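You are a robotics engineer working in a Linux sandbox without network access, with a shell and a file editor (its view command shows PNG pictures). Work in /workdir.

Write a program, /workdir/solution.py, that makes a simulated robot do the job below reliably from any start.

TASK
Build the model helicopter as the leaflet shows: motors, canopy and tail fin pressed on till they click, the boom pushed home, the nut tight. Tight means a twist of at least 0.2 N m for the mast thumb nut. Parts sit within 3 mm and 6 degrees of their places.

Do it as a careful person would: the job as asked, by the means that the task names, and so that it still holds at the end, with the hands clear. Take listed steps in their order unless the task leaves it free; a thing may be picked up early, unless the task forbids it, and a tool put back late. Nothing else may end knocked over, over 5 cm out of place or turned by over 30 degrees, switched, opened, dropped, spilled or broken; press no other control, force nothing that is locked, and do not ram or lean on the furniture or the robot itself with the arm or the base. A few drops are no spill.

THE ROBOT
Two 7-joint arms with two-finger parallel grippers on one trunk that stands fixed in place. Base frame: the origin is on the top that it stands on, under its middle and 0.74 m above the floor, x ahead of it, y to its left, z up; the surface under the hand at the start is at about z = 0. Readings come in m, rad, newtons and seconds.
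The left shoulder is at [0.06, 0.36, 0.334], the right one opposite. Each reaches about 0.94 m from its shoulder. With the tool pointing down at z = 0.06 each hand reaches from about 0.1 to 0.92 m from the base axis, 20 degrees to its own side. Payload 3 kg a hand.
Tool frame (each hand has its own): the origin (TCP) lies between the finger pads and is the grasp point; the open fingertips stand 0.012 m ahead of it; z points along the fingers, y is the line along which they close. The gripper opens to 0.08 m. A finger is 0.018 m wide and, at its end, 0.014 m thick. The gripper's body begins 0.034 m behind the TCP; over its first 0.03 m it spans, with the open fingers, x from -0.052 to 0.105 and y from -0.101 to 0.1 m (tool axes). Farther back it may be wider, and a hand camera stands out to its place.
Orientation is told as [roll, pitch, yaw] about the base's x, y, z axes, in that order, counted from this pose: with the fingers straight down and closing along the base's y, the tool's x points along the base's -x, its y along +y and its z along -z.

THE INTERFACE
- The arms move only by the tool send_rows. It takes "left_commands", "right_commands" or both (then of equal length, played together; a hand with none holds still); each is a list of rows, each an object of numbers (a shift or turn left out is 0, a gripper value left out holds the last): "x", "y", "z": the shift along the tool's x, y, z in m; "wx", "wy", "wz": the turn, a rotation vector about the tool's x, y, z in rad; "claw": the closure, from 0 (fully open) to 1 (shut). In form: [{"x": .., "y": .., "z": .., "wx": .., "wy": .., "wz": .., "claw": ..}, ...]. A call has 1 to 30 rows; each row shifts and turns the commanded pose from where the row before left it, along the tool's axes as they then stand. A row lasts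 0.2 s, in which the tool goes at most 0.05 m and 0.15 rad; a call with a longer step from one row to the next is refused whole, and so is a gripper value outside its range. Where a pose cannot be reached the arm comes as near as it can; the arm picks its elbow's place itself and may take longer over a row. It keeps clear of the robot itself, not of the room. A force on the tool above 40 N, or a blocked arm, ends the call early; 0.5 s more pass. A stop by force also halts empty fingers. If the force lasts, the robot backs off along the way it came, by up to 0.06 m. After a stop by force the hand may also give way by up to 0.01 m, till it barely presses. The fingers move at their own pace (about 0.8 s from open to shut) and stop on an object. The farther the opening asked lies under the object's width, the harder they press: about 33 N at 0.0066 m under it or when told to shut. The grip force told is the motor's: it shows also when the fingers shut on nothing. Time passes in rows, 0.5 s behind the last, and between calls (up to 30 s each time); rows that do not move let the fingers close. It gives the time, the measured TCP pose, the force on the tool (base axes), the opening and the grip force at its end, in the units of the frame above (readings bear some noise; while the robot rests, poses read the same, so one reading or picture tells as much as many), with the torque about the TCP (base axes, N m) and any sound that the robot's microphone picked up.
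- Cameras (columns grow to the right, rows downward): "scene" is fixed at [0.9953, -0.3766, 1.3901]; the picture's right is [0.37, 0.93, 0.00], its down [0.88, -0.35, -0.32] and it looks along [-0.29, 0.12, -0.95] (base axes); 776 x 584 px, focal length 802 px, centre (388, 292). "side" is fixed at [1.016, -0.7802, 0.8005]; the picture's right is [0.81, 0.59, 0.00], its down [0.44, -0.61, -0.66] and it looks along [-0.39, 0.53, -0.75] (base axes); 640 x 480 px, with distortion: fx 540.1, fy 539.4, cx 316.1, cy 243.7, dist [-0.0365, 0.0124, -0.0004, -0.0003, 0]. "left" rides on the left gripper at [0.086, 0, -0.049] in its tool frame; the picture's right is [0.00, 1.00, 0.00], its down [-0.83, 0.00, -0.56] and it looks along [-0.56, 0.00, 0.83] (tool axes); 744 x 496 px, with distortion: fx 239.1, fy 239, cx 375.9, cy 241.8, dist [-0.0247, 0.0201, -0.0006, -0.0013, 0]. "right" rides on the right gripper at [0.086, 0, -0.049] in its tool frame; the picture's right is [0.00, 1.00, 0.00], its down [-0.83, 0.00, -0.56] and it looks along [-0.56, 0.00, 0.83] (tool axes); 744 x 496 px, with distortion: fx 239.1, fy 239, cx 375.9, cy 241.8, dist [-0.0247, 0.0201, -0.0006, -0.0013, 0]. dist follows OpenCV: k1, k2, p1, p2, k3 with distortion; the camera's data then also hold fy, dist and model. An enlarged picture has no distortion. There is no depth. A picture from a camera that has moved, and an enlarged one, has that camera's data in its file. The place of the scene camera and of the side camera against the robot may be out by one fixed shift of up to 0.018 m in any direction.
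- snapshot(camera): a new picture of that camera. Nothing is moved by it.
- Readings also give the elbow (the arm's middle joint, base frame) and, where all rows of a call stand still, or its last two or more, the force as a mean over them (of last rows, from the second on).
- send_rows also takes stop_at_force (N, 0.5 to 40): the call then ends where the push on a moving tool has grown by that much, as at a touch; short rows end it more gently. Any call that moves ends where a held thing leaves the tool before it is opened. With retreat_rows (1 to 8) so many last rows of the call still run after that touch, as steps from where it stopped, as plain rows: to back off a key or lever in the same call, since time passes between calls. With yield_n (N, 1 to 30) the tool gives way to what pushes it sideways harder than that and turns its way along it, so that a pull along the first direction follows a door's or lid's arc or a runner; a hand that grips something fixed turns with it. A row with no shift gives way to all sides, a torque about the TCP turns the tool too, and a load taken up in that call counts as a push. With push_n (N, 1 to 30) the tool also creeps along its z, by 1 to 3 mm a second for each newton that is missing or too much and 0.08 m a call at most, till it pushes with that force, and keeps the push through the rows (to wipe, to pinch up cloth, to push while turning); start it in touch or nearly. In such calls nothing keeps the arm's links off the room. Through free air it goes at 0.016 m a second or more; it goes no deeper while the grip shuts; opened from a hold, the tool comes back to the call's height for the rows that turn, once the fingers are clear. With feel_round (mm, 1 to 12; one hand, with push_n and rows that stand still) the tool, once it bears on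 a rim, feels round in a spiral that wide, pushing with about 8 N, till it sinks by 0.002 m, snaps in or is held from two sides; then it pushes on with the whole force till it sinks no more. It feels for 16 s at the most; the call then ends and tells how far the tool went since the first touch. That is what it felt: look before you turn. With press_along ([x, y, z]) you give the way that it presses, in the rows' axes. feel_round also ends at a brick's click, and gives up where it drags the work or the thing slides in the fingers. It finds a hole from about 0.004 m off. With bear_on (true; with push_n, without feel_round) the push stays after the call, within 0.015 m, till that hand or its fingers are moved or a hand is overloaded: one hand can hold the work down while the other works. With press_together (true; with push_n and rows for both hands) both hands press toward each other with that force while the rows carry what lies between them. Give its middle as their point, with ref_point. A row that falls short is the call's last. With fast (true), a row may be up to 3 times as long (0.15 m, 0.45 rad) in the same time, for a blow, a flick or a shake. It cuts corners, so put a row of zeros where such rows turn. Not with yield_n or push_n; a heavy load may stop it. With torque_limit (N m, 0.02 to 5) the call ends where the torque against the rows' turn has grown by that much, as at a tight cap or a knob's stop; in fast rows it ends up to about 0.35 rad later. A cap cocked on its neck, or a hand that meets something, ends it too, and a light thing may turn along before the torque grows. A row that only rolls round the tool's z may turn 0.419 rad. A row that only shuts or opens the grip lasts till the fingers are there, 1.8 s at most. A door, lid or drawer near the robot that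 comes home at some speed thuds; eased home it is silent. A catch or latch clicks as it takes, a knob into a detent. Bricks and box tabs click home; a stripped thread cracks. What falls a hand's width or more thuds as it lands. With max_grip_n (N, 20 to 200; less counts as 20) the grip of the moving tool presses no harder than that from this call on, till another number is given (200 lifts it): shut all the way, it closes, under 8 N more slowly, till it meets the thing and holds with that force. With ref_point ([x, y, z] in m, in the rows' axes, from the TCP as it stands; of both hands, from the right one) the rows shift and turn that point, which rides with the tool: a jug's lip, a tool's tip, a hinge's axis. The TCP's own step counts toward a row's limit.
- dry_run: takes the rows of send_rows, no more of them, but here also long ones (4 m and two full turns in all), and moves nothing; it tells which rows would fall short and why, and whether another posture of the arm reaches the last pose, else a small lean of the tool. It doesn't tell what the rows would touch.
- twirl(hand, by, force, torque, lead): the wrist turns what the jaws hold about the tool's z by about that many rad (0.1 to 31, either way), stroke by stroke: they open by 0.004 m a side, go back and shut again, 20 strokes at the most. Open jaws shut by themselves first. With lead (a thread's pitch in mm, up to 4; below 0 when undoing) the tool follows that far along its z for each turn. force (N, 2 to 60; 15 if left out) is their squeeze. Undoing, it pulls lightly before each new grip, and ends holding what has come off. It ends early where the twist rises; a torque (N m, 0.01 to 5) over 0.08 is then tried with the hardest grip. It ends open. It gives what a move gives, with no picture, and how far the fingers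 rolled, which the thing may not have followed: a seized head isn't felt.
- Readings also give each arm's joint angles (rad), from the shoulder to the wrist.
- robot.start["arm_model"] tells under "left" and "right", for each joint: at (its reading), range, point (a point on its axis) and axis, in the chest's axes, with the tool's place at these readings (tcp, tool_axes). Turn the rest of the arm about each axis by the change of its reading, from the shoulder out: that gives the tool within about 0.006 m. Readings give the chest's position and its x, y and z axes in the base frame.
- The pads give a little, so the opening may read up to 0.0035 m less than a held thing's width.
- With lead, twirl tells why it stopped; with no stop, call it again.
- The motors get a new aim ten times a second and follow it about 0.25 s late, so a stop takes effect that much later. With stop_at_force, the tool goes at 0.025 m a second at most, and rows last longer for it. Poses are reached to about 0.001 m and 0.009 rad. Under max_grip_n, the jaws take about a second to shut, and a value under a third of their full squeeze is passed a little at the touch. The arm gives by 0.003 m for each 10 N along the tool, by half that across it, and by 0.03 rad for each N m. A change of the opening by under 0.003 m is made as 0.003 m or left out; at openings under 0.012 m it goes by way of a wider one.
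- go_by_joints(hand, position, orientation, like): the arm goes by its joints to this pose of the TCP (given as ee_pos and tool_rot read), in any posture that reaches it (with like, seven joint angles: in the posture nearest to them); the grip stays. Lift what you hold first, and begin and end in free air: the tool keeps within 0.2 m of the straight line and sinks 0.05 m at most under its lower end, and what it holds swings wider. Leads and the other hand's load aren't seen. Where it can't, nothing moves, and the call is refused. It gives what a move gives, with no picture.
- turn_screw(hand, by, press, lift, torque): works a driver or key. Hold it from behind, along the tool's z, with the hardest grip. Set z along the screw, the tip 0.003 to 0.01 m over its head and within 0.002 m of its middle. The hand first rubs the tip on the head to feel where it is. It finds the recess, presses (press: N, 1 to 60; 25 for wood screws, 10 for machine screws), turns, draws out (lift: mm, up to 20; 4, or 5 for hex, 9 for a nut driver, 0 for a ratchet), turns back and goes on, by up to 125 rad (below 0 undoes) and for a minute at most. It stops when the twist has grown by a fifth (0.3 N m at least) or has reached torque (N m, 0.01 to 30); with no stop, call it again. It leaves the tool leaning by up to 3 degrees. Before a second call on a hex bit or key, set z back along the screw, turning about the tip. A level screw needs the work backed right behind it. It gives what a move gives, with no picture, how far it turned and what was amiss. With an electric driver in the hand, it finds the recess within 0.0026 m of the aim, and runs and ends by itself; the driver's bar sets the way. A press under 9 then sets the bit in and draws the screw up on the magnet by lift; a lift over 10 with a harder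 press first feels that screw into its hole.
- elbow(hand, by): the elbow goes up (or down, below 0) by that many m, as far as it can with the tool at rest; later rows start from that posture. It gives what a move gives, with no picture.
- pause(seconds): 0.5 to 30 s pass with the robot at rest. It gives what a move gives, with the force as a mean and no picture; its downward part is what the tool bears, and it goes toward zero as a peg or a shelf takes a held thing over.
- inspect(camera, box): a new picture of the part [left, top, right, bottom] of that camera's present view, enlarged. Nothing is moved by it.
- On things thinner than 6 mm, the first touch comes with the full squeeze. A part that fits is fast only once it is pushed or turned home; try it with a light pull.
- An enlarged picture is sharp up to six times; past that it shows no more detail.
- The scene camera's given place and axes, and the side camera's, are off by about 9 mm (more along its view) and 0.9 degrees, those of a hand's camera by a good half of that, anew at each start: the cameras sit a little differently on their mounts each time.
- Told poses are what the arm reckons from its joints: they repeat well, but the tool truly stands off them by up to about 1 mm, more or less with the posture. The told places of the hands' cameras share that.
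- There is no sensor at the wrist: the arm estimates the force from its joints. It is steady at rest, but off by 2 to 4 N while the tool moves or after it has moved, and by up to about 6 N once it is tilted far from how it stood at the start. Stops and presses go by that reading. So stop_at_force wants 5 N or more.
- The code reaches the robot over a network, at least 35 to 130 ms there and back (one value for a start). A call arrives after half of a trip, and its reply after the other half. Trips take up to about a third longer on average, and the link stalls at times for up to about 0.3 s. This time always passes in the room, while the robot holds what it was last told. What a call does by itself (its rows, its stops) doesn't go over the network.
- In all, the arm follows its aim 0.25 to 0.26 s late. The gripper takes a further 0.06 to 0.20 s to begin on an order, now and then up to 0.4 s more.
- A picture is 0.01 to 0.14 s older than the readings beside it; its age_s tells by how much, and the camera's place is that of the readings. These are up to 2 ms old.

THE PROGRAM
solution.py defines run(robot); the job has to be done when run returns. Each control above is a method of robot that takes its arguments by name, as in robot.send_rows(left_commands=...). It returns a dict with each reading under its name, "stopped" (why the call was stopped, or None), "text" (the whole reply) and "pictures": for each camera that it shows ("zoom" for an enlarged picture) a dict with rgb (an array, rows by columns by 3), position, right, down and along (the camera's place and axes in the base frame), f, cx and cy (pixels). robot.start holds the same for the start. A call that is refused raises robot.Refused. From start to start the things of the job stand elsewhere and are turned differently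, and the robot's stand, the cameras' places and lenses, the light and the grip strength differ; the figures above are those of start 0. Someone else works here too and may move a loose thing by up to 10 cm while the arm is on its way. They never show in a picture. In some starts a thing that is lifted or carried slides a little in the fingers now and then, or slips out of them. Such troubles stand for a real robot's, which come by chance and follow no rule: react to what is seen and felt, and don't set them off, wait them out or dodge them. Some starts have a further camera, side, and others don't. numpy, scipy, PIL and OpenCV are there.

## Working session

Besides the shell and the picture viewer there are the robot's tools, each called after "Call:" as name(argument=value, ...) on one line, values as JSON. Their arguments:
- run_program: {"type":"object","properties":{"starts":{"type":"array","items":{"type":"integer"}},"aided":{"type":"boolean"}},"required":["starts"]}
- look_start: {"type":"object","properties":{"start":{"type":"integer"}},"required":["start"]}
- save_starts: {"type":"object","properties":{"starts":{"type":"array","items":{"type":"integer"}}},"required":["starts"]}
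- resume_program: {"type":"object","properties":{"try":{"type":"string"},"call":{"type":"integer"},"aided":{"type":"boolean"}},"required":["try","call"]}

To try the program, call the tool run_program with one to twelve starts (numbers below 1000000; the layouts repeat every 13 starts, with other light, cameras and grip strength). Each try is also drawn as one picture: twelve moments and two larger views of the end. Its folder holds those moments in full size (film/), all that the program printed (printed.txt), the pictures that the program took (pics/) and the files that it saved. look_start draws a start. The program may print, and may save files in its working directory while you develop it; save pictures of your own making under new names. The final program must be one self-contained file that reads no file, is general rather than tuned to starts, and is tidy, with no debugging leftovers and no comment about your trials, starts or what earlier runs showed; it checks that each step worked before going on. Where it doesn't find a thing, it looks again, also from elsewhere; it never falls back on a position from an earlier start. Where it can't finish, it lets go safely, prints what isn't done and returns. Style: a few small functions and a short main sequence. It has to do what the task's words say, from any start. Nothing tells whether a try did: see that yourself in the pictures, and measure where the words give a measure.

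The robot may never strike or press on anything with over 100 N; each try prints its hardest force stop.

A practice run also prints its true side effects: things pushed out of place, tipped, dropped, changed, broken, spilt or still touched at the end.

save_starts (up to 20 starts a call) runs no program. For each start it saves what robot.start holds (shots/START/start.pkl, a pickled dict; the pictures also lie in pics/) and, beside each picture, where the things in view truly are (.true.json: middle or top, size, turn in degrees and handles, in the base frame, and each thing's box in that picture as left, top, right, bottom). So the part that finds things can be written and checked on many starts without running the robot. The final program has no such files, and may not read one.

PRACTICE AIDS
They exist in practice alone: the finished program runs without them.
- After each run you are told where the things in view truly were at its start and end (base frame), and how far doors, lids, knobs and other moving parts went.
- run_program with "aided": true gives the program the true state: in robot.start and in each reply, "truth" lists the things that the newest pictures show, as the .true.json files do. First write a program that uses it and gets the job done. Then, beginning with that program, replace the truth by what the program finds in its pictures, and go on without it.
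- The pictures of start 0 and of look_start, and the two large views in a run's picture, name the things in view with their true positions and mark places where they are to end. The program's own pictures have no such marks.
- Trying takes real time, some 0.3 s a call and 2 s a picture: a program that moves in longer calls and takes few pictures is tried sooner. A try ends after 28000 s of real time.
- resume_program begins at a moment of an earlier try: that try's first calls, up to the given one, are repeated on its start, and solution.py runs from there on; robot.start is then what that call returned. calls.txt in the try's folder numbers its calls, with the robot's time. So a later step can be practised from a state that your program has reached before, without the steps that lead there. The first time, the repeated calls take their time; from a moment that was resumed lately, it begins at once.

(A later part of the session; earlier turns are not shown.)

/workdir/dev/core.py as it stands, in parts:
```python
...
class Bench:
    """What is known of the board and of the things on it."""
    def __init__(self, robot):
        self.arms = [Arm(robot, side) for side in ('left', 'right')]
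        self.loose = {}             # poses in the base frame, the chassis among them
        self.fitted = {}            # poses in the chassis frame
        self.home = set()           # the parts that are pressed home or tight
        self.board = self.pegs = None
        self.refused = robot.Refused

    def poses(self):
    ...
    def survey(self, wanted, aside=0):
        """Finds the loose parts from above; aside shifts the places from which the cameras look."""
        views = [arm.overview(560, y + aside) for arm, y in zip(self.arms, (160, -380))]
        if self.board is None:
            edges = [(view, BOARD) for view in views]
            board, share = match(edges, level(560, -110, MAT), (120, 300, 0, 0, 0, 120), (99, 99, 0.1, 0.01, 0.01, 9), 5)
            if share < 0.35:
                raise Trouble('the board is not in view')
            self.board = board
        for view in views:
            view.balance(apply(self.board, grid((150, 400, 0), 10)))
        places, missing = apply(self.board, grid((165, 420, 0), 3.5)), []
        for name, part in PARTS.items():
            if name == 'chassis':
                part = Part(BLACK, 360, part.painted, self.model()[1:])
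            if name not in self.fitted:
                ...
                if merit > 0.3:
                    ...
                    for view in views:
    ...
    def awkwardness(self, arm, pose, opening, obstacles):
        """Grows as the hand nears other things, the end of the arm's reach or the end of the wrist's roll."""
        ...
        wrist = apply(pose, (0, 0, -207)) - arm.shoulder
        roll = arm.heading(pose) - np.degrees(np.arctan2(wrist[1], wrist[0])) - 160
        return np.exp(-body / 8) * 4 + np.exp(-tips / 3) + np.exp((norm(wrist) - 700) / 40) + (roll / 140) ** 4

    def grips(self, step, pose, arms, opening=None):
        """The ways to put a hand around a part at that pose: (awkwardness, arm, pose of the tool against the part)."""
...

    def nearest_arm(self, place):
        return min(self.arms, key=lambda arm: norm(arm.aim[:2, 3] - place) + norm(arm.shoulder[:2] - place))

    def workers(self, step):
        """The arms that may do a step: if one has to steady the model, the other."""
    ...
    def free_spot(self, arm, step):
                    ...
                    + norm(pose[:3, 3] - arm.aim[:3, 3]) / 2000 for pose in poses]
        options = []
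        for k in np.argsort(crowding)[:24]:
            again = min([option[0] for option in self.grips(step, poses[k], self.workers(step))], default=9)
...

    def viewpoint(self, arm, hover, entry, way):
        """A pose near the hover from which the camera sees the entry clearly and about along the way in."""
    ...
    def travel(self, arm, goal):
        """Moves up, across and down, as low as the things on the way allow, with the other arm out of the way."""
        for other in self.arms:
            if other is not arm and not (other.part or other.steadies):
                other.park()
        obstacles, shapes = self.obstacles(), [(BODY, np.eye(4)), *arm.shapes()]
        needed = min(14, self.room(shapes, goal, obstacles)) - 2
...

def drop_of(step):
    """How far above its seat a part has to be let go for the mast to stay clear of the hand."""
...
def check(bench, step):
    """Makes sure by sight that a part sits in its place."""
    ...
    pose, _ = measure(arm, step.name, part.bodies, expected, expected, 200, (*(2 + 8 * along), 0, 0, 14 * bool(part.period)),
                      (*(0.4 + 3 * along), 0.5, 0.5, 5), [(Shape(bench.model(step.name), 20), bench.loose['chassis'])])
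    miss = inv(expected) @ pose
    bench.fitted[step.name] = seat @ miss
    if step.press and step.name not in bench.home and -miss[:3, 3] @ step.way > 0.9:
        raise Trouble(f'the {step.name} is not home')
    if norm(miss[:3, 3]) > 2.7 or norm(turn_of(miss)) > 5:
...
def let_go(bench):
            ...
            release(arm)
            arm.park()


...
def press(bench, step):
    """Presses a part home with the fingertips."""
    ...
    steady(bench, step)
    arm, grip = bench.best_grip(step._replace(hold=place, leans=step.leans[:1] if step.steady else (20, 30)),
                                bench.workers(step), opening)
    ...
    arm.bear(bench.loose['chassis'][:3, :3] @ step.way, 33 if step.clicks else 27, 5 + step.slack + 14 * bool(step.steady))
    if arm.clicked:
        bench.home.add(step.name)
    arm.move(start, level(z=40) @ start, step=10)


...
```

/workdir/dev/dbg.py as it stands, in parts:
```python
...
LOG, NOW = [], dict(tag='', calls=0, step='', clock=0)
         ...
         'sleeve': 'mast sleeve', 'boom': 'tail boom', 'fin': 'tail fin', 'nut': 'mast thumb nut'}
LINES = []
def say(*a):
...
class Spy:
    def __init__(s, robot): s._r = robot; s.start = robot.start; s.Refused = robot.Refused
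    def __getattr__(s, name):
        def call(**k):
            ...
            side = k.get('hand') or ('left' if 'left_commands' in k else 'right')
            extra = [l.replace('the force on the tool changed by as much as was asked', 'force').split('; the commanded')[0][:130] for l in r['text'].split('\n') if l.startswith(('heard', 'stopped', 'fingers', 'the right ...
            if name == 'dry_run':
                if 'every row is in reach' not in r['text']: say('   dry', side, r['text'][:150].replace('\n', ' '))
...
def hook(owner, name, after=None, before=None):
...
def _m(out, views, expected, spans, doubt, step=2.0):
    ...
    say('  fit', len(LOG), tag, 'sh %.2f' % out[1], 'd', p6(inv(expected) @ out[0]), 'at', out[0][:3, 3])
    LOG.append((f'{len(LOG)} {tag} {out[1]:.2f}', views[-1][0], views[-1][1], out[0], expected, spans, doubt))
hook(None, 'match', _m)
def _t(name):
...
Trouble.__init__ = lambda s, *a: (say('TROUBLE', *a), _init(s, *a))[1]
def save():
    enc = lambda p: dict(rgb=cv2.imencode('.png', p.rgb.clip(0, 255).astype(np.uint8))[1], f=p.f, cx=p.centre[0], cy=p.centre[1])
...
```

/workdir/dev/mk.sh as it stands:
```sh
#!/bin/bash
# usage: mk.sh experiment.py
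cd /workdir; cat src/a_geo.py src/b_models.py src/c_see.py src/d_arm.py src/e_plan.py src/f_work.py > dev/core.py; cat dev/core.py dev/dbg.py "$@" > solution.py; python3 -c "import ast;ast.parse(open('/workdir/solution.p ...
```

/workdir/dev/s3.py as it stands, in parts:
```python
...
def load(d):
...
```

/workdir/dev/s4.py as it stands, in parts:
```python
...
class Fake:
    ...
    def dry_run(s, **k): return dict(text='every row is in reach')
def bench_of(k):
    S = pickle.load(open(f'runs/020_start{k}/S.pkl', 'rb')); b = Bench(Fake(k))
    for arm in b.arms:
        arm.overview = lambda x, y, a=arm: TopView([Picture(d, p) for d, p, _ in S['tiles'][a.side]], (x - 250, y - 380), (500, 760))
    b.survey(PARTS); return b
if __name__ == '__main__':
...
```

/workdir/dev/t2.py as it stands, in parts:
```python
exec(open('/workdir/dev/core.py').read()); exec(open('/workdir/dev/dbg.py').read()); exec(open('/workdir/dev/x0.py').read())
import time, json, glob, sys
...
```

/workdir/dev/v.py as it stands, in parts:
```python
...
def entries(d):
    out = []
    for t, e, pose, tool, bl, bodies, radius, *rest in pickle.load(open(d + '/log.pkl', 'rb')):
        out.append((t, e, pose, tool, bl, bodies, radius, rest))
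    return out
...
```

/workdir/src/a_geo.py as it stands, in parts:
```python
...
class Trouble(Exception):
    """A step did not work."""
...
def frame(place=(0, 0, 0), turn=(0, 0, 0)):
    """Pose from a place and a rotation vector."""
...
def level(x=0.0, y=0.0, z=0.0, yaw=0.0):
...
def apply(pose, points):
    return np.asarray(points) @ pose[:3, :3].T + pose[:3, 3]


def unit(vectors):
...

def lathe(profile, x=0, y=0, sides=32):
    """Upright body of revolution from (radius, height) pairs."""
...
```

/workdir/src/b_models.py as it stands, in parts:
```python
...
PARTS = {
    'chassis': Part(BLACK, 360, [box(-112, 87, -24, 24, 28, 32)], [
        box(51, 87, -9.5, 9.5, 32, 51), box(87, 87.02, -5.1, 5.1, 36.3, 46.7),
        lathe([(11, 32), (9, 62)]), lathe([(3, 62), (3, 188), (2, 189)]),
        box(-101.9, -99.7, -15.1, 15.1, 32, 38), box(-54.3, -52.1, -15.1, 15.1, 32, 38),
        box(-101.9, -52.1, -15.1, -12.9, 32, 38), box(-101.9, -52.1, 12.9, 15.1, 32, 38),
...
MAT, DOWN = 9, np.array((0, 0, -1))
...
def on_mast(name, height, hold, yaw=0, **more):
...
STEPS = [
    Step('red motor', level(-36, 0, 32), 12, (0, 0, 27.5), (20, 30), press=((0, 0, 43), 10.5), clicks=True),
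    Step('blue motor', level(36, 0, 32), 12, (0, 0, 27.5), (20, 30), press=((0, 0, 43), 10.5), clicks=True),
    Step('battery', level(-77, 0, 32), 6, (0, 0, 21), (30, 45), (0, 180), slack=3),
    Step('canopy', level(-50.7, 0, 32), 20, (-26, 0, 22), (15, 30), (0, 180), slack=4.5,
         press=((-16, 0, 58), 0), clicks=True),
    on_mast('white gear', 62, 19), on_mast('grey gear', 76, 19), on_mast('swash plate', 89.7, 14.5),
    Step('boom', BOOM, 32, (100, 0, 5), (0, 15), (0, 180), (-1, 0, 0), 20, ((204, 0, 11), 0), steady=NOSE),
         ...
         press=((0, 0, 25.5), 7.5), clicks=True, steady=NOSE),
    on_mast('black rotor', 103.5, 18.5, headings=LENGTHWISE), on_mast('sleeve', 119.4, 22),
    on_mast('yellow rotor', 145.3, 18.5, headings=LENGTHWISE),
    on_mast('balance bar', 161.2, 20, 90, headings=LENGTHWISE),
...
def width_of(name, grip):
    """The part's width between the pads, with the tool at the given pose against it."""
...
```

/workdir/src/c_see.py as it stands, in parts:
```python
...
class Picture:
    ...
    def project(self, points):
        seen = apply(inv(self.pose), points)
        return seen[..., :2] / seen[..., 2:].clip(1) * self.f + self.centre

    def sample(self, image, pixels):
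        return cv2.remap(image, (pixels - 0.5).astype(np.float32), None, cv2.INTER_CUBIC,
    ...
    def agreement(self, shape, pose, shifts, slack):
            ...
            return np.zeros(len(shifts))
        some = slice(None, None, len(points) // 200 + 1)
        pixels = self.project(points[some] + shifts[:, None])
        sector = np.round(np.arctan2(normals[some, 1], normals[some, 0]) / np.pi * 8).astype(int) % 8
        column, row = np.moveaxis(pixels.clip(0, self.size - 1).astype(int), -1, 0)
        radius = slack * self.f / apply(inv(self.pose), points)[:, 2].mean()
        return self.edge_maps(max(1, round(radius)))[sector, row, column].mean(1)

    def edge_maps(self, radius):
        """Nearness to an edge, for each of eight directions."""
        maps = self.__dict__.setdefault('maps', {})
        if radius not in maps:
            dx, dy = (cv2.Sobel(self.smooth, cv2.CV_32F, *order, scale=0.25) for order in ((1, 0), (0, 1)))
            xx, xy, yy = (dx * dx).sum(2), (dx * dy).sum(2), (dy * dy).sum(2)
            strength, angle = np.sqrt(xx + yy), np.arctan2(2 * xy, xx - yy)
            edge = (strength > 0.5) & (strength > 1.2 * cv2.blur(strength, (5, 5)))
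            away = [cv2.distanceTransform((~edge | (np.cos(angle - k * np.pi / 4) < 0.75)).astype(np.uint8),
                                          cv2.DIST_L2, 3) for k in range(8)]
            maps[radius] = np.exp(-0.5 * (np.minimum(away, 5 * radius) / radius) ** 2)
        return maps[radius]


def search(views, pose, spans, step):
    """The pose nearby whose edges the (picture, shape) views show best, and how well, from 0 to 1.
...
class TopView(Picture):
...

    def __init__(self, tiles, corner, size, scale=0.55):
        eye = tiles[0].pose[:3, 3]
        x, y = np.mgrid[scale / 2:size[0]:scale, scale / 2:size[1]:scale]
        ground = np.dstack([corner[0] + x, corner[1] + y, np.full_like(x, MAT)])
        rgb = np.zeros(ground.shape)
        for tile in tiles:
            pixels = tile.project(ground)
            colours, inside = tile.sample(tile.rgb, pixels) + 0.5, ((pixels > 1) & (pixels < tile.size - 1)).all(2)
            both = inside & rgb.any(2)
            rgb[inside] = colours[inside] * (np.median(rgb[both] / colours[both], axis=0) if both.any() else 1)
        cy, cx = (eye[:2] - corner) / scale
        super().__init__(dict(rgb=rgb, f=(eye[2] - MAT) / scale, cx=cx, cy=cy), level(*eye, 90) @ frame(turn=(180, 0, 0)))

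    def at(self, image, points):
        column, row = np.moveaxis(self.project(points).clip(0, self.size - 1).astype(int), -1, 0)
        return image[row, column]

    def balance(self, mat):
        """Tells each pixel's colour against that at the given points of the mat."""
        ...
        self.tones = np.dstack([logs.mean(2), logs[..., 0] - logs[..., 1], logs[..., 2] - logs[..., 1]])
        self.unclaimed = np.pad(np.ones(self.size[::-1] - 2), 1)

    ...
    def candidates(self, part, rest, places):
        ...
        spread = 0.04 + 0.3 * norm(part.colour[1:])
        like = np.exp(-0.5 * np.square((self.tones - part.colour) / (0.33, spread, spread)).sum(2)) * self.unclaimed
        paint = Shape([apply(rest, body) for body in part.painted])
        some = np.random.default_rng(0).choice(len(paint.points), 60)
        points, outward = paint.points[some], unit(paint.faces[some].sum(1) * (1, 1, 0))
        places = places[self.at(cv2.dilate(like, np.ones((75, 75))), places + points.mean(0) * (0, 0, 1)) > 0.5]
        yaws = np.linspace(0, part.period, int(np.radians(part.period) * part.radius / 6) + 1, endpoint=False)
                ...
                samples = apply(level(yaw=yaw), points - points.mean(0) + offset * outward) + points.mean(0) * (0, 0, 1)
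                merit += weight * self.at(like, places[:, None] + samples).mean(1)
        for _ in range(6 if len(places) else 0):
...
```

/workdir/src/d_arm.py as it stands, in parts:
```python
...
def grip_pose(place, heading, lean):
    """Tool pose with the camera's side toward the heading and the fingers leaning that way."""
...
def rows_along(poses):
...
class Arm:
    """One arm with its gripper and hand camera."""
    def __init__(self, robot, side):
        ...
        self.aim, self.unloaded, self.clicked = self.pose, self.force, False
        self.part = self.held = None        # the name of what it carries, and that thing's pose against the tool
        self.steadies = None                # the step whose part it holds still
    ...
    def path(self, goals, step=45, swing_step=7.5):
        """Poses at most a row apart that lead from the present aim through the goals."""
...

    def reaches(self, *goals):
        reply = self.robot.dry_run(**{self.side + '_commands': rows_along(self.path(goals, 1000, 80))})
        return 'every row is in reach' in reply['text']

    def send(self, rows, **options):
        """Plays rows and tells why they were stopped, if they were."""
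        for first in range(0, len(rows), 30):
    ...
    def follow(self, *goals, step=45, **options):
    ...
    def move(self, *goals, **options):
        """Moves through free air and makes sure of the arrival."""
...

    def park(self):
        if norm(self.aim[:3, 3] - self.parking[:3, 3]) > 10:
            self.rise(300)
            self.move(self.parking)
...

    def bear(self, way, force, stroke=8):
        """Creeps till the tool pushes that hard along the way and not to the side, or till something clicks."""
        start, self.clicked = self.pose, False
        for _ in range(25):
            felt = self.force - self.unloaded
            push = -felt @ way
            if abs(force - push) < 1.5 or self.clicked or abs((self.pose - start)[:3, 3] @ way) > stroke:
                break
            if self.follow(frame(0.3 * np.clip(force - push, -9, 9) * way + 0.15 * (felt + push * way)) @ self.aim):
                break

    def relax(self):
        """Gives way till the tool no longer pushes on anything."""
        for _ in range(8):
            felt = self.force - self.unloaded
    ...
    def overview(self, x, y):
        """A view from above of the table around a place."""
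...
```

```bash
cd /workdir; cat > dev/ed.py <<'EOF'
def sub(path, old, new):
    s = open(path).read(); assert s.count(old) == 1, (path, old[:70], s.count(old)); open(path, 'w').write(s.replace(old, new))
def between(path, first, nxt, new):
    s = open(path).read(); assert s.count(first) == 1, (path, first, s.count(first)); a = s.index(first); b = s.index(nxt, a + 1) if nxt else len(s)
    open(path, 'w').write(s[:a] + new + s[b:])
A, B, C, D, E, F = ('/workdir/src/%s.py' % n for n in ('a_geo', 'b_models', 'c_see', 'd_arm', 'e_plan', 'f_work')); G = '/workdir/dev/dbg.py'
EOF
cat > /tmp/e.py <<'EOF'
exec(open('/workdir/dev/ed.py').read())
between(C, '''        some = slice(None, None, len(points) // 200 + 1)''', '''def search(''', '''        some = slice(None, None, len(points) // 200 + 1)
        sector = np.round(np.arctan2(normals[some, 1], normals[some, 0]) / np.pi * 8).astype(int) % 8
        radius = max(1, slack * self.f / apply(inv(self.pose), points)[:, 2].mean())
        nearness = np.exp(-0.5 * (np.arange(256) / radius) ** 2)
        return np.concatenate([nearness[self.at(self.edge_distances, points[some] + few[:, None], sector)].mean(1)
                               for few in batches(shifts)])

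    @functools.cached_property
    def edge_distances(self):
        """The distance to the nearest edge, for each pixel and each of eight directions."""
        dx, dy = (cv2.Sobel(self.smooth, cv2.CV_32F, *order, scale=0.25) for order in ((1, 0), (0, 1)))
        xx, xy, yy = (dx * dx).sum(2), (dx * dy).sum(2), (dy * dy).sum(2)
        strength, angle = np.sqrt(xx + yy), np.arctan2(2 * xy, xx - yy)
        edge = (strength > 0.5) & (strength > 1.2 * cv2.blur(strength, (5, 5)))
        blank = ((~edge | (np.cos(angle - k * np.pi / 4) < 0.75)).astype(np.uint8) for k in range(8))
        return np.dstack([cv2.convertScaleAbs(cv2.distanceTransform(mask, cv2.DIST_L2, 3).clip(0, 255)) for mask in blank])


''')
sub(C, '''    def sample(self, image, pixels):''', '''    def at(self, image, points, *layer):
        column, row = np.moveaxis(self.project(points), -1, 0).astype(int)
        return image[(row.clip(0, self.size[1] - 1), column.clip(0, self.size[0] - 1), *layer)]

    def sample(self, image, pixels):''')
sub(C, '''        seen = apply(inv(self.pose), points)
        return seen[..., :2] / seen[..., 2:].clip(1) * self.f + self.centre
''', '''        x, y, z = np.moveaxis(apply(inv(self.pose), points), -1, 0)
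        scale = self.f / np.maximum(z, 1)
        return np.stack([x * scale + self.centre[0], y * scale + self.centre[1]], -1)
''')
between(C, '''        x, y = np.mgrid[scale / 2''', '''    def balance(''', '''        x, y = np.mgrid[scale / 2:size[0]:8 * scale, scale / 2:size[1]:8 * scale]
        rgb = 0
        super().__init__()

''')
between(C, '''    def __init__(self, tiles, corner, size, scale=0.55):''', '''    def balance(''', '''    def __init__(self, tiles, corner, size, scale=0.55):
        eye, (rows, columns) = tiles[0].pose[:3, 3], np.int32(np.divide(size, scale))
        corners = np.float32([(0, 0), (columns, 0), (columns, rows), (0, rows)])
        ground = np.c_[corners[:, ::-1] * scale + corner, [MAT] * 4]
        rgb = np.zeros((rows, columns, 3), np.float32)
        for tile in tiles:
            warp = cv2.getPerspectiveTransform(np.float32(tile.project(ground) - 0.5), corners - 0.5)
            colours = cv2.warpPerspective(tile.rgb, warp, (columns, rows), None, cv2.INTER_CUBIC, cv2.BORDER_REPLICATE)
            inside = cv2.warpPerspective(np.pad(np.ones(tile.size[::-1] - 4, np.uint8), 2), warp, (columns, rows)) > 0
            both = inside & rgb.any(2)
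            gain = np.median(rgb[both] / (colours[both] + 0.5), axis=0) if both.any() else 1
            rgb[inside] = (colours[inside] + np.float32(0.5)) * np.float32(gain)
        cy, cx = (eye[:2] - corner) / scale
        super().__init__(dict(rgb=rgb, f=(eye[2] - MAT) / scale, cx=cx, cy=cy), level(*eye, 90) @ frame(turn=(180, 0, 0)))

''')
sub(C, "np.pad(np.ones(self.size[::-1] - 2), 1)", "np.pad(np.ones(self.size[::-1] - 2, np.uint8), 1)")
sub(C, "        like = np.exp(-0.5 * np.square((self.tones - part.colour) / (0.33, spread, spread)).sum(2)) * self.unclaimed\n",
 "        unlike = np.square((self.tones - np.float32(part.colour)) / np.float32((0.33, spread, spread))).sum(2)\n        like = np.exp(-0.5 * unlike) * self.unclaimed\n")
sub(C, "np.ones((75, 75))", "np.ones((75, 75), np.uint8)")
sub(C, "merit += weight * self.at(like, places[:, None] + samples).mean(1)", "merit += weight * np.concatenate([self.at(like, few[:, None] + samples).mean(1) for few in batches(places)])")
sub(A, '''def lathe(''', '''def batches(values):
    return np.array_split(values, len(values) // 500 + 1)


def lathe(''')
sub(A, "    return np.asarray(points) @ pose[:3, :3].T + pose[:3, 3]\n", "    return (np.reshape(points, (-1, 3)) @ pose[:3, :3].T + pose[:3, 3]).reshape(np.shape(points))\n")

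between(D, '    def bear(', '    def relax(', '''    def bear(self, way, force, stroke=8):
        """Creeps along a straight line till the tool pushes that hard, or till something clicks."""
        start, self.clicked = self.pose, False
        outward = unit((start[:3, 3] - self.shoulder) * (1, 1, 0))      # a downward push makes the arm give this way
        for _ in range(25):
            felt, gone = self.force - self.unloaded, (self.pose - start)[:3, 3]
            push, drift = -felt @ way, 0.08 * felt - gone
            if abs(force - push) < 1.5 or self.clicked or abs(gone @ way) > stroke:
                break
            step = 0.3 * np.clip(force - push, -6, 6) * (way + 0.3 * way[2] * (push > 2) * outward)
            if self.follow(frame(step + drift - (drift @ way) * way) @ self.aim):
                break

''')
between(D, '    def reaches(', '    def send(', '''    def reaches(self, *goals):
        self.other.make_way()
        reply = self.robot.dry_run(**{self.side + '_commands': rows_along(self.path(goals, 1000, 80))})
        return 'every row is in reach' in reply['text']

''')
sub(D, '''    def park(self):
        if norm(self.aim[:3, 3] - self.parking[:3, 3]) > 10:
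''', '''    def make_way(self):
        """Goes to its own side, unless it holds something."""
        if not (self.part or self.steadies) and norm(self.aim[:3, 3] - self.parking[:3, 3]) > 10:
''')
sub(D, "        self.part = self.held = None  ", "        self.other = None\n        self.part = self.held = None  ")
sub(E, "        self.loose = {}   ", "        self.arms[1].other, self.arms[0].other = self.arms\n        self.loose = {}   ")
sub(E, '''        for other in self.arms:
            if other is not arm and not (other.part or other.steadies):
                other.park()
''', '''        arm.other.make_way()
''')
sub(E, "        views = [arm.overview(", "        for arm in self.arms:\n            arm.make_way()\n        views = [arm.overview(")
sub(E, "key=lambda arm: norm(arm.aim[:2, 3] - place) + norm(arm.shoulder[:2] - place))", "key=lambda arm: norm(arm.shoulder[:2] - place))")
sub(F, "            arm.park()\n", "            arm.make_way()\n")
between(E, '    def grips(', '    def nearest_arm(', '''    def grips(self, step, arms, height):
        """The arms, and the poses of their tools against a part at that height."""
        x, y, z = step.hold
        return [(arm, grip_pose((x, y, max(z, MAT + 13.3 - height)), heading, lean))
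                for arm, lean, heading in itertools.product(arms, step.leans, step.headings)]

    def best_grip(self, step, arms, opening=None):
        """The least awkward arm and grip for a part where it is."""
        pose, obstacles = self.poses()[step.name], self.obstacles(step.name)
        options = [(self.awkwardness(arm, pose @ grip, width_of(step.name, grip) + 14 if opening is None else opening,
                                     obstacles), arm, grip) for arm, grip in self.grips(step, arms, pose[2, 3])]
        for arm, grip in ranked(options)[:20]:
            if arm.reaches(level(z=100) @ pose @ grip, pose @ grip):
                return arm, grip
        raise Trouble(f'no hand can get at the {step.name}')

    def deliveries(self, step, height):
        """The ways to hold a part, taken at that height, at its seat: (awkwardness, arm, grip, seat, width)."""
        base, obstacles, options = level(z=drop_of(step)) @ self.loose['chassis'], self.obstacles(step.name), []
        for arm, grip in self.grips(step, self.workers(step), height):
            width = width_of(step.name, grip)
            seats = [step.seat @ level(yaw=turn) for turn in range(0, 360, PARTS[step.name].period or 45)]
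            costs = [self.awkwardness(arm, base @ seat @ grip, width + 9, obstacles) for seat in seats]
            options.append((min(costs), arm, grip, seats[np.argmin(costs)], width))
        return [option for option in options if option[0] < np.inf]

    def transfers(self, start, deliveries, obstacles):
        """The deliveries of a part that stands at start, with the awkwardness of taking it added."""
        return [(cost + self.awkwardness(arm, start @ grip, width + 14, obstacles), arm, grip, seat)
                for cost, arm, grip, seat, width in deliveries]

    def plan(self, step):
        """The arm, grip and seat that take a part to its place least awkwardly, or None."""
        start, base, up = self.loose[step.name], level(z=drop_of(step)) @ self.loose['chassis'], level(z=120)
        options = self.transfers(start, self.deliveries(step, start[2, 3]), self.obstacles(step.name))
        for arm, grip, seat in ranked(options)[:20]:
            if arm.reaches(up @ start @ grip, start @ grip, up @ start @ grip, up @ base @ seat @ grip, base @ seat @ grip):
                return arm, grip, seat

''')
between(E, '''        options = []
        for k in np.argsort(crowding)''', '    def viewpoint(', '''        deliveries, options = self.deliveries(step, MAT)[::1 if PARTS[arm.part].period else 5], []
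        for k in np.argsort(crowding)[:40]:
            now = self.awkwardness(arm, level(z=2) @ poses[k] @ inv(arm.held), arm.opening + 9, obstacles)
            again = min([50] + [option[0] for option in self.transfers(poses[k], deliveries, obstacles)])
            options.append((3 * crowding[k] + now + again, k))
        return poses[min(options)[1]]

''')
sub(E, '''def drop_of(step):''', '''def ranked(options):
    """The feasible ones of (cost, *choice) options, without their costs and the cheapest first."""
    return [option[1:] for option in sorted(options, key=lambda option: option[0]) if option[0] < np.inf]


def drop_of(step):''')
sub(E, '''        roll = arm.heading(pose) - np.degrees(np.arctan2(wrist[1], wrist[0])) - 160
        return np.exp(-body / 8) * 4 + np.exp(-tips / 3) + np.exp((norm(wrist) - 700) / 40) + (roll / 140) ** 4
''', '''        bearing = np.degrees(np.arctan2(wrist[1], wrist[0]))
        roll, inward = arm.heading(pose) - bearing - 160, -np.sign(arm.shoulder[1]) * bearing
        return (np.exp(-body / 8) * 4 + np.exp(-tips / 3) + np.exp((norm(wrist) - 700) / 40) + (roll / 140) ** 4
                + np.exp((inward - 42) / 5))
''')
sub(F, "(*(0.4 + 3 * along), 0.5, 0.5, 5)", "(*(0.4 + 3 * along), 0.5, 0.5, 5 if part.period else 0.02)")
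sub(F, "    if step.press and step.name not in bench.home and -miss[:3, 3] @ step.way > 0.9:\n", "    if step.press and not step.clicks and -miss[:3, 3] @ step.way > 0.9:\n        bench.home.discard(step.name)\n")
sub(F, '''    if arm.clicked:
        bench.home.add(step.name)
    arm.move(start, level(z=40) @ start, step=10)
''', '''    if arm.clicked or not step.clicks:
        bench.home.add(step.name)
    arm.move(start, level(z=40) @ start, step=10)
    if step.name not in bench.home:
        raise Trouble(f'the {step.name} does not click')
''')
sub(F, "leans=step.leans[:1] if step.steady else (20, 30))", "leans=step.leans[:1] if step.steady else (30,))")

between(G, "    LOG.append((f'{len(LOG)}", "hook(None, 'match'", '''    p, s = views[-1]
    e = dict(rgb=cv2.imencode('.jpg', p.rgb.clip(0, 255).astype(np.uint8), [cv2.IMWRITE_JPEG_QUALITY, 97, cv2.IMWRITE_JPEG_SAMPLING_FACTOR, cv2.IMWRITE_JPEG_SAMPLING_FACTOR_444])[1], f=p.f, cx=p.centre[0], cy=p.centre[1])
    f32 = lambda bs: [np.float32(b) for b in bs]
    rec = (f'{len(LOG)} {tag} {out[1]:.2f}', e, p.pose, getattr(p, 'tool', None), [(f32(b.bodies), T) for b, T in p.blockers], f32(s.bodies), s.radius, out[0], expected, spans, doubt)
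    LOG.append(0)
    if NOW.get('live'): pickle.dump(rec, open('log.pkl', 'ab'))
''')
between(G, "def save():", None, '''def resumed(robot, path):
    """A bench from a saved state, with the arms where they are now."""
    st = pickle.load(open('/workdir/runs/' + path + '.pkl', 'rb'))[1]
    reply = robot.pause(seconds=0.5); b = Bench.__new__(Bench)
    b.__dict__.update({k: v for k, v in st.items() if k != 'arms'}, refused=robot.Refused, arms=[])
    for side, a in zip(('left', 'right'), st['arms']):
        arm = Arm.__new__(Arm); arm.__dict__.update(a, robot=robot, side=side, reply=reply, least_heading=-75 if side == 'left' else 25, clicked=False, part=None, held=None, steadies=None)
        arm.lens = dict(a['lens'], rgb=np.zeros((496, 744, 1), bool)); arm.parking = grip_pose((430, arm.shoulder[1] * 1.35 - 110, 340), 180, 0)
        arm.aim, arm.unloaded = arm.pose, arm.force; b.arms.append(arm)
    b.arms[1].other, b.arms[0].other = b.arms
    return b
_run = run
def run(robot):
    import resource
    t = time.time(); NOW['live'] = True
    try: _run(Spy(robot))
    finally: say('END real %.0f s cpu %.0f s mem %d' % (time.time() - t, time.process_time(), resource.getrusage(0).ru_maxrss // 1000)); pickle.dump(JOINTS, open('joints.pkl', 'wb'))
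''')
sub(G, "            extra = [", "            if name == 'send_rows': JOINTS.append((NOW['calls'], side, r[side + '_ee_pos'], r[side + '_tool_rot'], r[side + '_joint angles'], r[side + '_elbow'], 'leant' in r['text']))\n            extra = [")
sub(G, "LINES = []", "LINES, JOINTS = [], []")
sub(G, "    if name == 'dry_run':", "    if NOW.get('all') and name == 'send_rows': say('      .', side, np.array(r[side + '_ee_pos']) * 1000, r[side + '_ft_force'])\n            if name == 'dry_run':")
sub('/workdir/dev/v.py', "    for t, e, pose, tool, bl, bodies, radius, *rest in pickle.load(open(d + '/log.pkl', 'rb')):\n", "    f = open(d + '/log.pkl', 'rb')\n    while f.peek(1):\n        t, e, pose, tool, bl, bodies, radius, *rest = pickle.load(f); bodies = [np.float64(b) for b in bodies]; bl = [([np.float64(x) for x in b], T) for b, T in bl]\n")
sub('/workdir/dev/s4.py', "    for arm in b.arms:\n", "    for arm in b.arms:\n        arm.make_way = lambda: None\n")
EOF
python3 /tmp/e.py && dev/mk.sh && (/usr/bin/env time -v python3 dev/s6.py 0 4 2>&1 | grep "chac\|Maximum res\|Error\|line" & python3 dev/s4.py 1 | grep -v find; wait)
```

```text
   0    0s   fit 0 survey:bench_of  sh 0.85 d [ -15.03 -109.31   -0.25    0.01    0.      0.66] at [ 544.97 -219.31    8.75]
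survey 36s
red motor
   0    0s   plan ('right head 180 lean 20', 'right head 136 lean 20')
   0    0s   view [-50.  -0.  40.]
   0    0s   grip red motor right head 136 lean 20
        width 18.0  4.3s
blue motor
   0    0s   plan ('right head 105 lean 20', 'right head 241 lean 20')
   0    0s   view [-50.   0.  40.]
   0    0s   grip blue motor right head 226 lean 20
        width 18.0  4.1s
battery
   0    0s   plan None
   0    0s   grip battery right head 183 lean 20
   0    0s   spot [ 547.4  -429.29    8.73] 90.66303874305913
   0    0s   plan ('right head 91 lean 30', 'right head 91 lean 30')
   0    0s   view [-50.  -0.  10.]
        width 24.0  1.9s
canopy
   0    0s   plan ('right head 90 lean 30', 'right head 91 lean 30')
   0    0s   view [-25.  -0.  10.]
   0    0s   grip canopy right head 91 lean 30
        width 48.7  0.2s
white gear
   0    0s   plan ('right head 135 lean 42', 'right head 136 lean 42')
   0    0s   view [-50.  -0.  10.]
        width 18.0  1.7s
grey gear
   0    0s   plan ('right head 75 lean 42', 'right head 121 lean 42')
   0    0s   view [-50.   0.  10.]
        width 18.0  1.7s
swash plate
   0    0s   plan ('right head 108 lean 42', 'right head 106 lean 42')
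   0    0s   view [-25.   0.  10.]
        width 29.9  1.1s
boom
   0    0s   plan ('left head 91 lean 0', 'left head 91 lean 1')
   0    0s   view [-0. 25. 10.]
   0    0s   grip canopy right head 91 lean 42
   0    0s   grip boom left head 91 lean 1
        width 9.8  0.2s
fin
   0    0s   plan ('left head 91 lean 0', 'left head 91 lean 1')
   0    0s   view [-75.   0.  10.]
   0    0s   grip canopy right head 91 lean 42
   0    0s   grip fin left head 91 lean 1
        width 14.0  0.1s
black rotor
   0    0s   plan ('right head 61 lean 42', 'right head 151 lean 42')
   0    0s   view [-25.  -0.  10.]
        width 18.0  0.4s
sleeve
   0    0s   plan ('right head 105 lean 42', 'right head 106 lean 42')
   0    0s   view [-25.   0.  10.]
        width 13.0  1.5s
yellow rotor
   0    0s   plan ('right head 61 lean 42', 'right head 151 lean 42')
   0    0s   view [-25.  -0.  10.]
        width 18.0  0.4s
balance bar
   0    0s   plan ('right head 135 lean 42', 'right head 136 lean 42')
   0    0s   view [-25.   0.  10.]
        width 16.0  0.4s
nut
   0    0s   plan ('right head 165 lean 0', 'right head 166 lean 0')
   0    0s   view [-75.  -0.  10.]
   0    0s   grip fin left head 91 lean 1
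        width 22.0  0.6s
```

```bash
cd /workdir; cat > dev/r0.py <<'EOF'

import os, glob
def source(robot, src):
    """(folder, call) of the moment that is resumed"""
    d = '%s_start%s' % (src, os.getcwd().split('start')[-1].split('_')[0].split('/')[0])
    rows = [l.split() for l in open(f'/workdir/runs/{d}/calls.txt') if l[0].isdigit() or l.strip()[:1].isdigit()]
    call = min(rows, key=lambda r: abs(float(r[1]) - robot.start['clock']))[0]
    return d, int(call), sorted(int(p.split('_')[-1][:-4]) for p in glob.glob(f'/workdir/runs/{d}/state_*.pkl'))
EOF
cat > dev/y1.py <<'EOF'
def _run(robot):
    d, call, states = source(robot, '022')
    b = resumed(robot, f'{d}/state_{[s for s in states if s > call][0]}')
    step = [s for s in STEPS if s.name in b.fitted][-1]; NOW['all'] = True; NOW['live'] = False
    say(d, call, step.name)
    try: press(b, step)
    except Trouble: pass
    NOW['all'] = False
    check(b, step)
EOF
dev/mk.sh dev/r0.py dev/y1.py; python3 dev/s6.py 0 4; python3 - <<'EOF'
import resource,subprocess
subprocess.run(['python3','dev/s6.py','2']); print(resource.getrusage(resource.RUSAGE_CHILDREN).ru_maxrss//1000)
EOF
```

```text
0 31s chac 0.67 1.5/0 | blar 0.54 1.4/0 | yelr 0.63 1.8/0 | boob 0.75 0.7/0 | canc 0.60 1.5/-1 | whig 0.71 0.4/0 | greg 0.71 0.7/0 | balb 0.66 1.2/0 | batb 0.61 1.2/1 | swap 0.70 1.6/1 | blum 0.58 1.5/0 | redm 0.60 2.1/0 | nutn 0.52 2.4/0 | finf 0.67 0.6/-1 | sles 0.77 0.5/0
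4 30s chac 0.63 0.6/0 | blar 0.55 0.8/0 | yelr 0.62 0.8/0 | boob 0.68 1.4/-0 | canc 0.58 0.2/-0 | whig 0.78 1.8/0 | greg 0.83 1.3/0 | balb 0.68 0.7/0 | batb 0.73 0.3/0 | swap 0.66 0.8/-0 | blum 0.65 1.1/0 | redm 0.60 1.2/0 | nutn 0.48 1.4/0 | finf 0.46 0.7/18 | sles 0.68 0.4/0
2 30s chac 0.58 1.0/-1 | blar 0.50 1.4/-0 | yelr 0.69 1.5/-0 | boob 0.72 0.5/-0 | canc 0.53 1.2/-2 | whig 0.76 1.5/0 | greg 0.77 1.0/0 | balb 0.61 1.2/-1 | batb 0.66 0.9/0 | swap 0.68 0.2/-2 | blum 0.51 0.4/0 | redm 0.52 1.0/0 | nutn 0.49 1.0/0 | finf 0.58 1.1/0 | sles 0.74 0.2/0
277
```

Call:
resume_program(try="022_start3", call=51, aided=true)

```text
start 3: the program ran to its end; ended at 97 s after 21 calls; force stops 0; side effects: none; picture: runs/023_start3/film.png
truly, at the start (base frame, m): helicopter chassis middle [0.56, -0.211, 0.104], turned 90.0 degrees; flight battery middle [0.48, -0.365, 0.019], turned 94.0 degrees; white main gear middle [0.505, 0.202, 0.016], turned 90.0 degrees; grey main gear middle [0.608, 0.202, 0.016], turned 90.0 degrees; swash plate middle [0.7, -0.16, 0.016], turned 90.0 degrees; mast sleeve middle [0.7, -0.1, 0.022], turned 90.0 degrees; black rotor middle [0.59, -0.558, 0.017], turned -180.0 degrees; yellow rotor middle [0.59, -0.498, 0.017], turned -180.0 degrees; balance bar middle [0.57, -0.442, 0.016], turned 90.0 degrees; tail boom middle [0.705, 0.125, 0.03], turned 90.0 degrees; red motor middle [0.7, -0.28, 0.026], turned 90.0 degrees; blue motor middle [0.7, -0.225, 0.033], turned 90.0 degrees; helicopter canopy middle [0.69, -0.368, 0.031], turned 90.0 degrees; mast thumb nut middle [0.7, -0.045, 0.019], turned 90.0 degrees; tail fin middle [0.625, 0.111, 0.03], turned 90.0 degrees; helicopter project board middle [0.59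, -0.17, 0.011], turned 90.0 degrees
truly, at the end (base frame, m): helicopter chassis middle [0.56, -0.21, 0.104], turned 90.0 degrees; flight battery middle [0.48, -0.365, 0.019], turned 94.0 degrees; white main gear middle [0.505, 0.202, 0.016], turned 90.0 degrees; grey main gear middle [0.608, 0.202, 0.016], turned 90.0 degrees; swash plate middle [0.7, -0.16, 0.016], turned 90.0 degrees; mast sleeve middle [0.7, -0.1, 0.022], turned 90.0 degrees; black rotor middle [0.59, -0.558, 0.017], turned -180.0 degrees; yellow rotor middle [0.59, -0.498, 0.017], turned -180.0 degrees; balance bar middle [0.57, -0.442, 0.016], turned 90.0 degrees; tail boom middle [0.705, 0.125, 0.03], turned 90.0 degrees; red motor middle [0.56, -0.235, 0.059], turned 123.0 degrees; blue motor middle [0.7, -0.225, 0.033], turned 90.0 degrees; helicopter canopy middle [0.69, -0.368, 0.031], turned 90.0 degrees; mast thumb nut middle [0.7, -0.045, 0.019], turned 90.0 degrees; tail fin middle [0.625, 0.111, 0.03], turned 90.0 degrees; helicopter project board middle [0.59, -0.17, 0.011], turned 90.0 degrees
   1   77s 022_start3 51 red motor
   2   77s   grip red motor right head 135 lean 30
   3   79s       . right [ 558.5 -235.8  128.5] [-0.2, -1.0, -1.3]
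   4   80s       . right [ 558.5 -235.8  128.5] [-0.1, -1.0, -1.6]
   5   80s   fit 0 model:approach  sh 0.84 d [-0.23  0.37  0.23  0.    0.   -0.07] at [ 559.05 -235.15   83.63]
   6   81s       . right [ 558.4 -234.8  123.2] [-1.2, -1.9, 0.1]
   7   83s       . right [ 559.1 -235.5   85.5] [-2.9, -1.0, 1.2]
   8   84s       . right [ 559.4 -235.5   84.6] [-2.7, -0.7, 4.2]
   9   85s       . right [ 559.5 -235.5   84.6] [-2.4, -0.8, 4.1]
  10   86s       . right [ 559.3 -235.5   84.5] [-1.9, -0.8, 5.9]
  11   87s       . right [ 559.5 -235.3   84.4] [-3.1, -2.4, 8.6]
  12   87s       . right [ 559.2 -235.3   84.4] [-1.4, -0.9, 8.1]
  12   87s   pre  right [ 559.2 -235.3   84.4] F [0. 0. 0.] aim [-0.06  0.06 -0.31]
  13   88s       . right [ 559.9 -235.3   84.2] [-4.1, -3.0, 12.3]
  14   89s       . right [ 559.4 -235.4   84.1] [-2.0, -1.5, 14.3]
  15   90s       . right [ 559.3 -235.5   84. ] [-1.1, -1.3, 19.0]
  16   91s       . right [ 559.1 -235.4   83. ] [-1.1, -1.1, 21.7]
  16   91s     send_rows right {} [ 559.1 -235.4   83. ] F [-1.1, -1.1, 21.7] open 0.0109 ['heard: snap']
  16   91s   bear 33 right [ 559.1 -235.4   83. ] F [ 0.3 -0.2 13.6] aim [-2.77 -0.18 -6.11] True
  17   92s       . right [ 557.8 -234.2  121. ] [-1.0, 0.0, -0.5]
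  18   93s       . right [ 559.8 -235.5  123.9] [-1.5, 0.1, -0.8]
  20   96s   fit 1 model:check  sh 0.83 d [-0.24 -0.27 -0.44 -0.    0.   -0.01] at [ 558.81 -199.42   48.2 ]
  21   96s   fit 2 check:_run  sh 0.82 d [-0.11 -0.09  0.18 -0.09 -0.15 -0.  ] at [ 558.75 -235.55   40.38]
  21   96s END real 69 s cpu 1 s mem 128
  21   96s END real 69 s cpu 1 s mem 128
```

```bash
cd /workdir; cat > /tmp/e.py <<'EOF'
exec(open('/workdir/dev/ed.py').read())
s = open(B).read().replace("press=((0, 0, 43), 10.5)", "press=((0, 0, 46), 10.5)").replace("press=((-16, 0, 58), 0)", "press=((-16, 0, 60), 0)")
s = s.replace("on_mast('white gear', 62, 19), on_mast('grey gear', 76, 19), on_mast('swash plate', 89.7, 14.5)", "on_mast('white gear', 62, 19.7), on_mast('grey gear', 76, 19.7), on_mast('swash plate', 89.7, 15)")
s = s.replace("103.5, 18.5", "103.5, 19").replace("145.3, 18.5", "145.3, 19")
open(B, 'w').write(s)
sub(E, '''        return [(arm, grip_pose((x, y, max(z, MAT + 13.3 - height)), heading, lean))
                for arm, lean, heading in itertools.product(arms, step.leans, step.headings)]
''', '''        return [(arm, grip_pose((x, y, max(z, MAT - height + 0.7 + 15 * np.cos(np.radians(lean - 37)))), heading, lean))
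                for arm, lean, heading in itertools.product(arms, step.leans, step.headings)]
''')
sub(F, "if step.steady else (30,))", "if step.steady else (35,))")
EOF
python3 /tmp/e.py && dev/mk.sh && python3 dev/s4.py 3 | grep -v "find\|view\|width" | tr '\n' ' ' | sed 's/  */ /g; s/ 0 0s//g'
```

```text
 fit 0 survey:bench_of sh 0.80 d [ 29.23 -60.74 -0.09 0. 0. -0.06] at [ 589.23 -170.74 8.91] survey 33s red motor plan ('right head 90 lean 20', 'right head 135 lean 20') grip red motor right head 135 lean 20 blue motor plan ('right head 105 lean 20', 'right head 240 lean 20') grip blue motor right head 225 lean 20 battery plan None grip battery right head 183 lean 20 spot [ 589. -380.74 8.9 ] 89.9367273408287 plan ('right head 90 lean 30', 'right head 90 lean 30') canopy plan ('right head 89 lean 30', 'right head 90 lean 30') grip canopy right head 90 lean 30 white gear plan ('right head 120 lean 42', 'right head 120 lean 42') grey gear plan ('left head 270 lean 42', 'left head 270 lean 42') swash plate plan ('right head 101 lean 42', 'right head 105 lean 42') boom plan ('left head 90 lean 0', 'left head 90 lean 1') grip canopy right head 90 lean 42 grip boom left head 90 lean 1 fin plan ('left head 93 lean 0', 'left head 90 lean 1') grip canopy right head 90 lean 42 grip fin left head 90 lean 1 black rotor plan ('right head 61 lean 42', 'right head 150 lean 42') sleeve plan ('right head 105 lean 42', 'right head 105 lean 42') yellow rotor plan ('right head 60 lean 42', 'right head 150 lean 42') balance bar plan ('right head 120 lean 42', 'right head 120 lean 42') nut plan ('right head 165 lean 0', 'right head 165 lean 0') grip fin left head 90 lean 1 
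```

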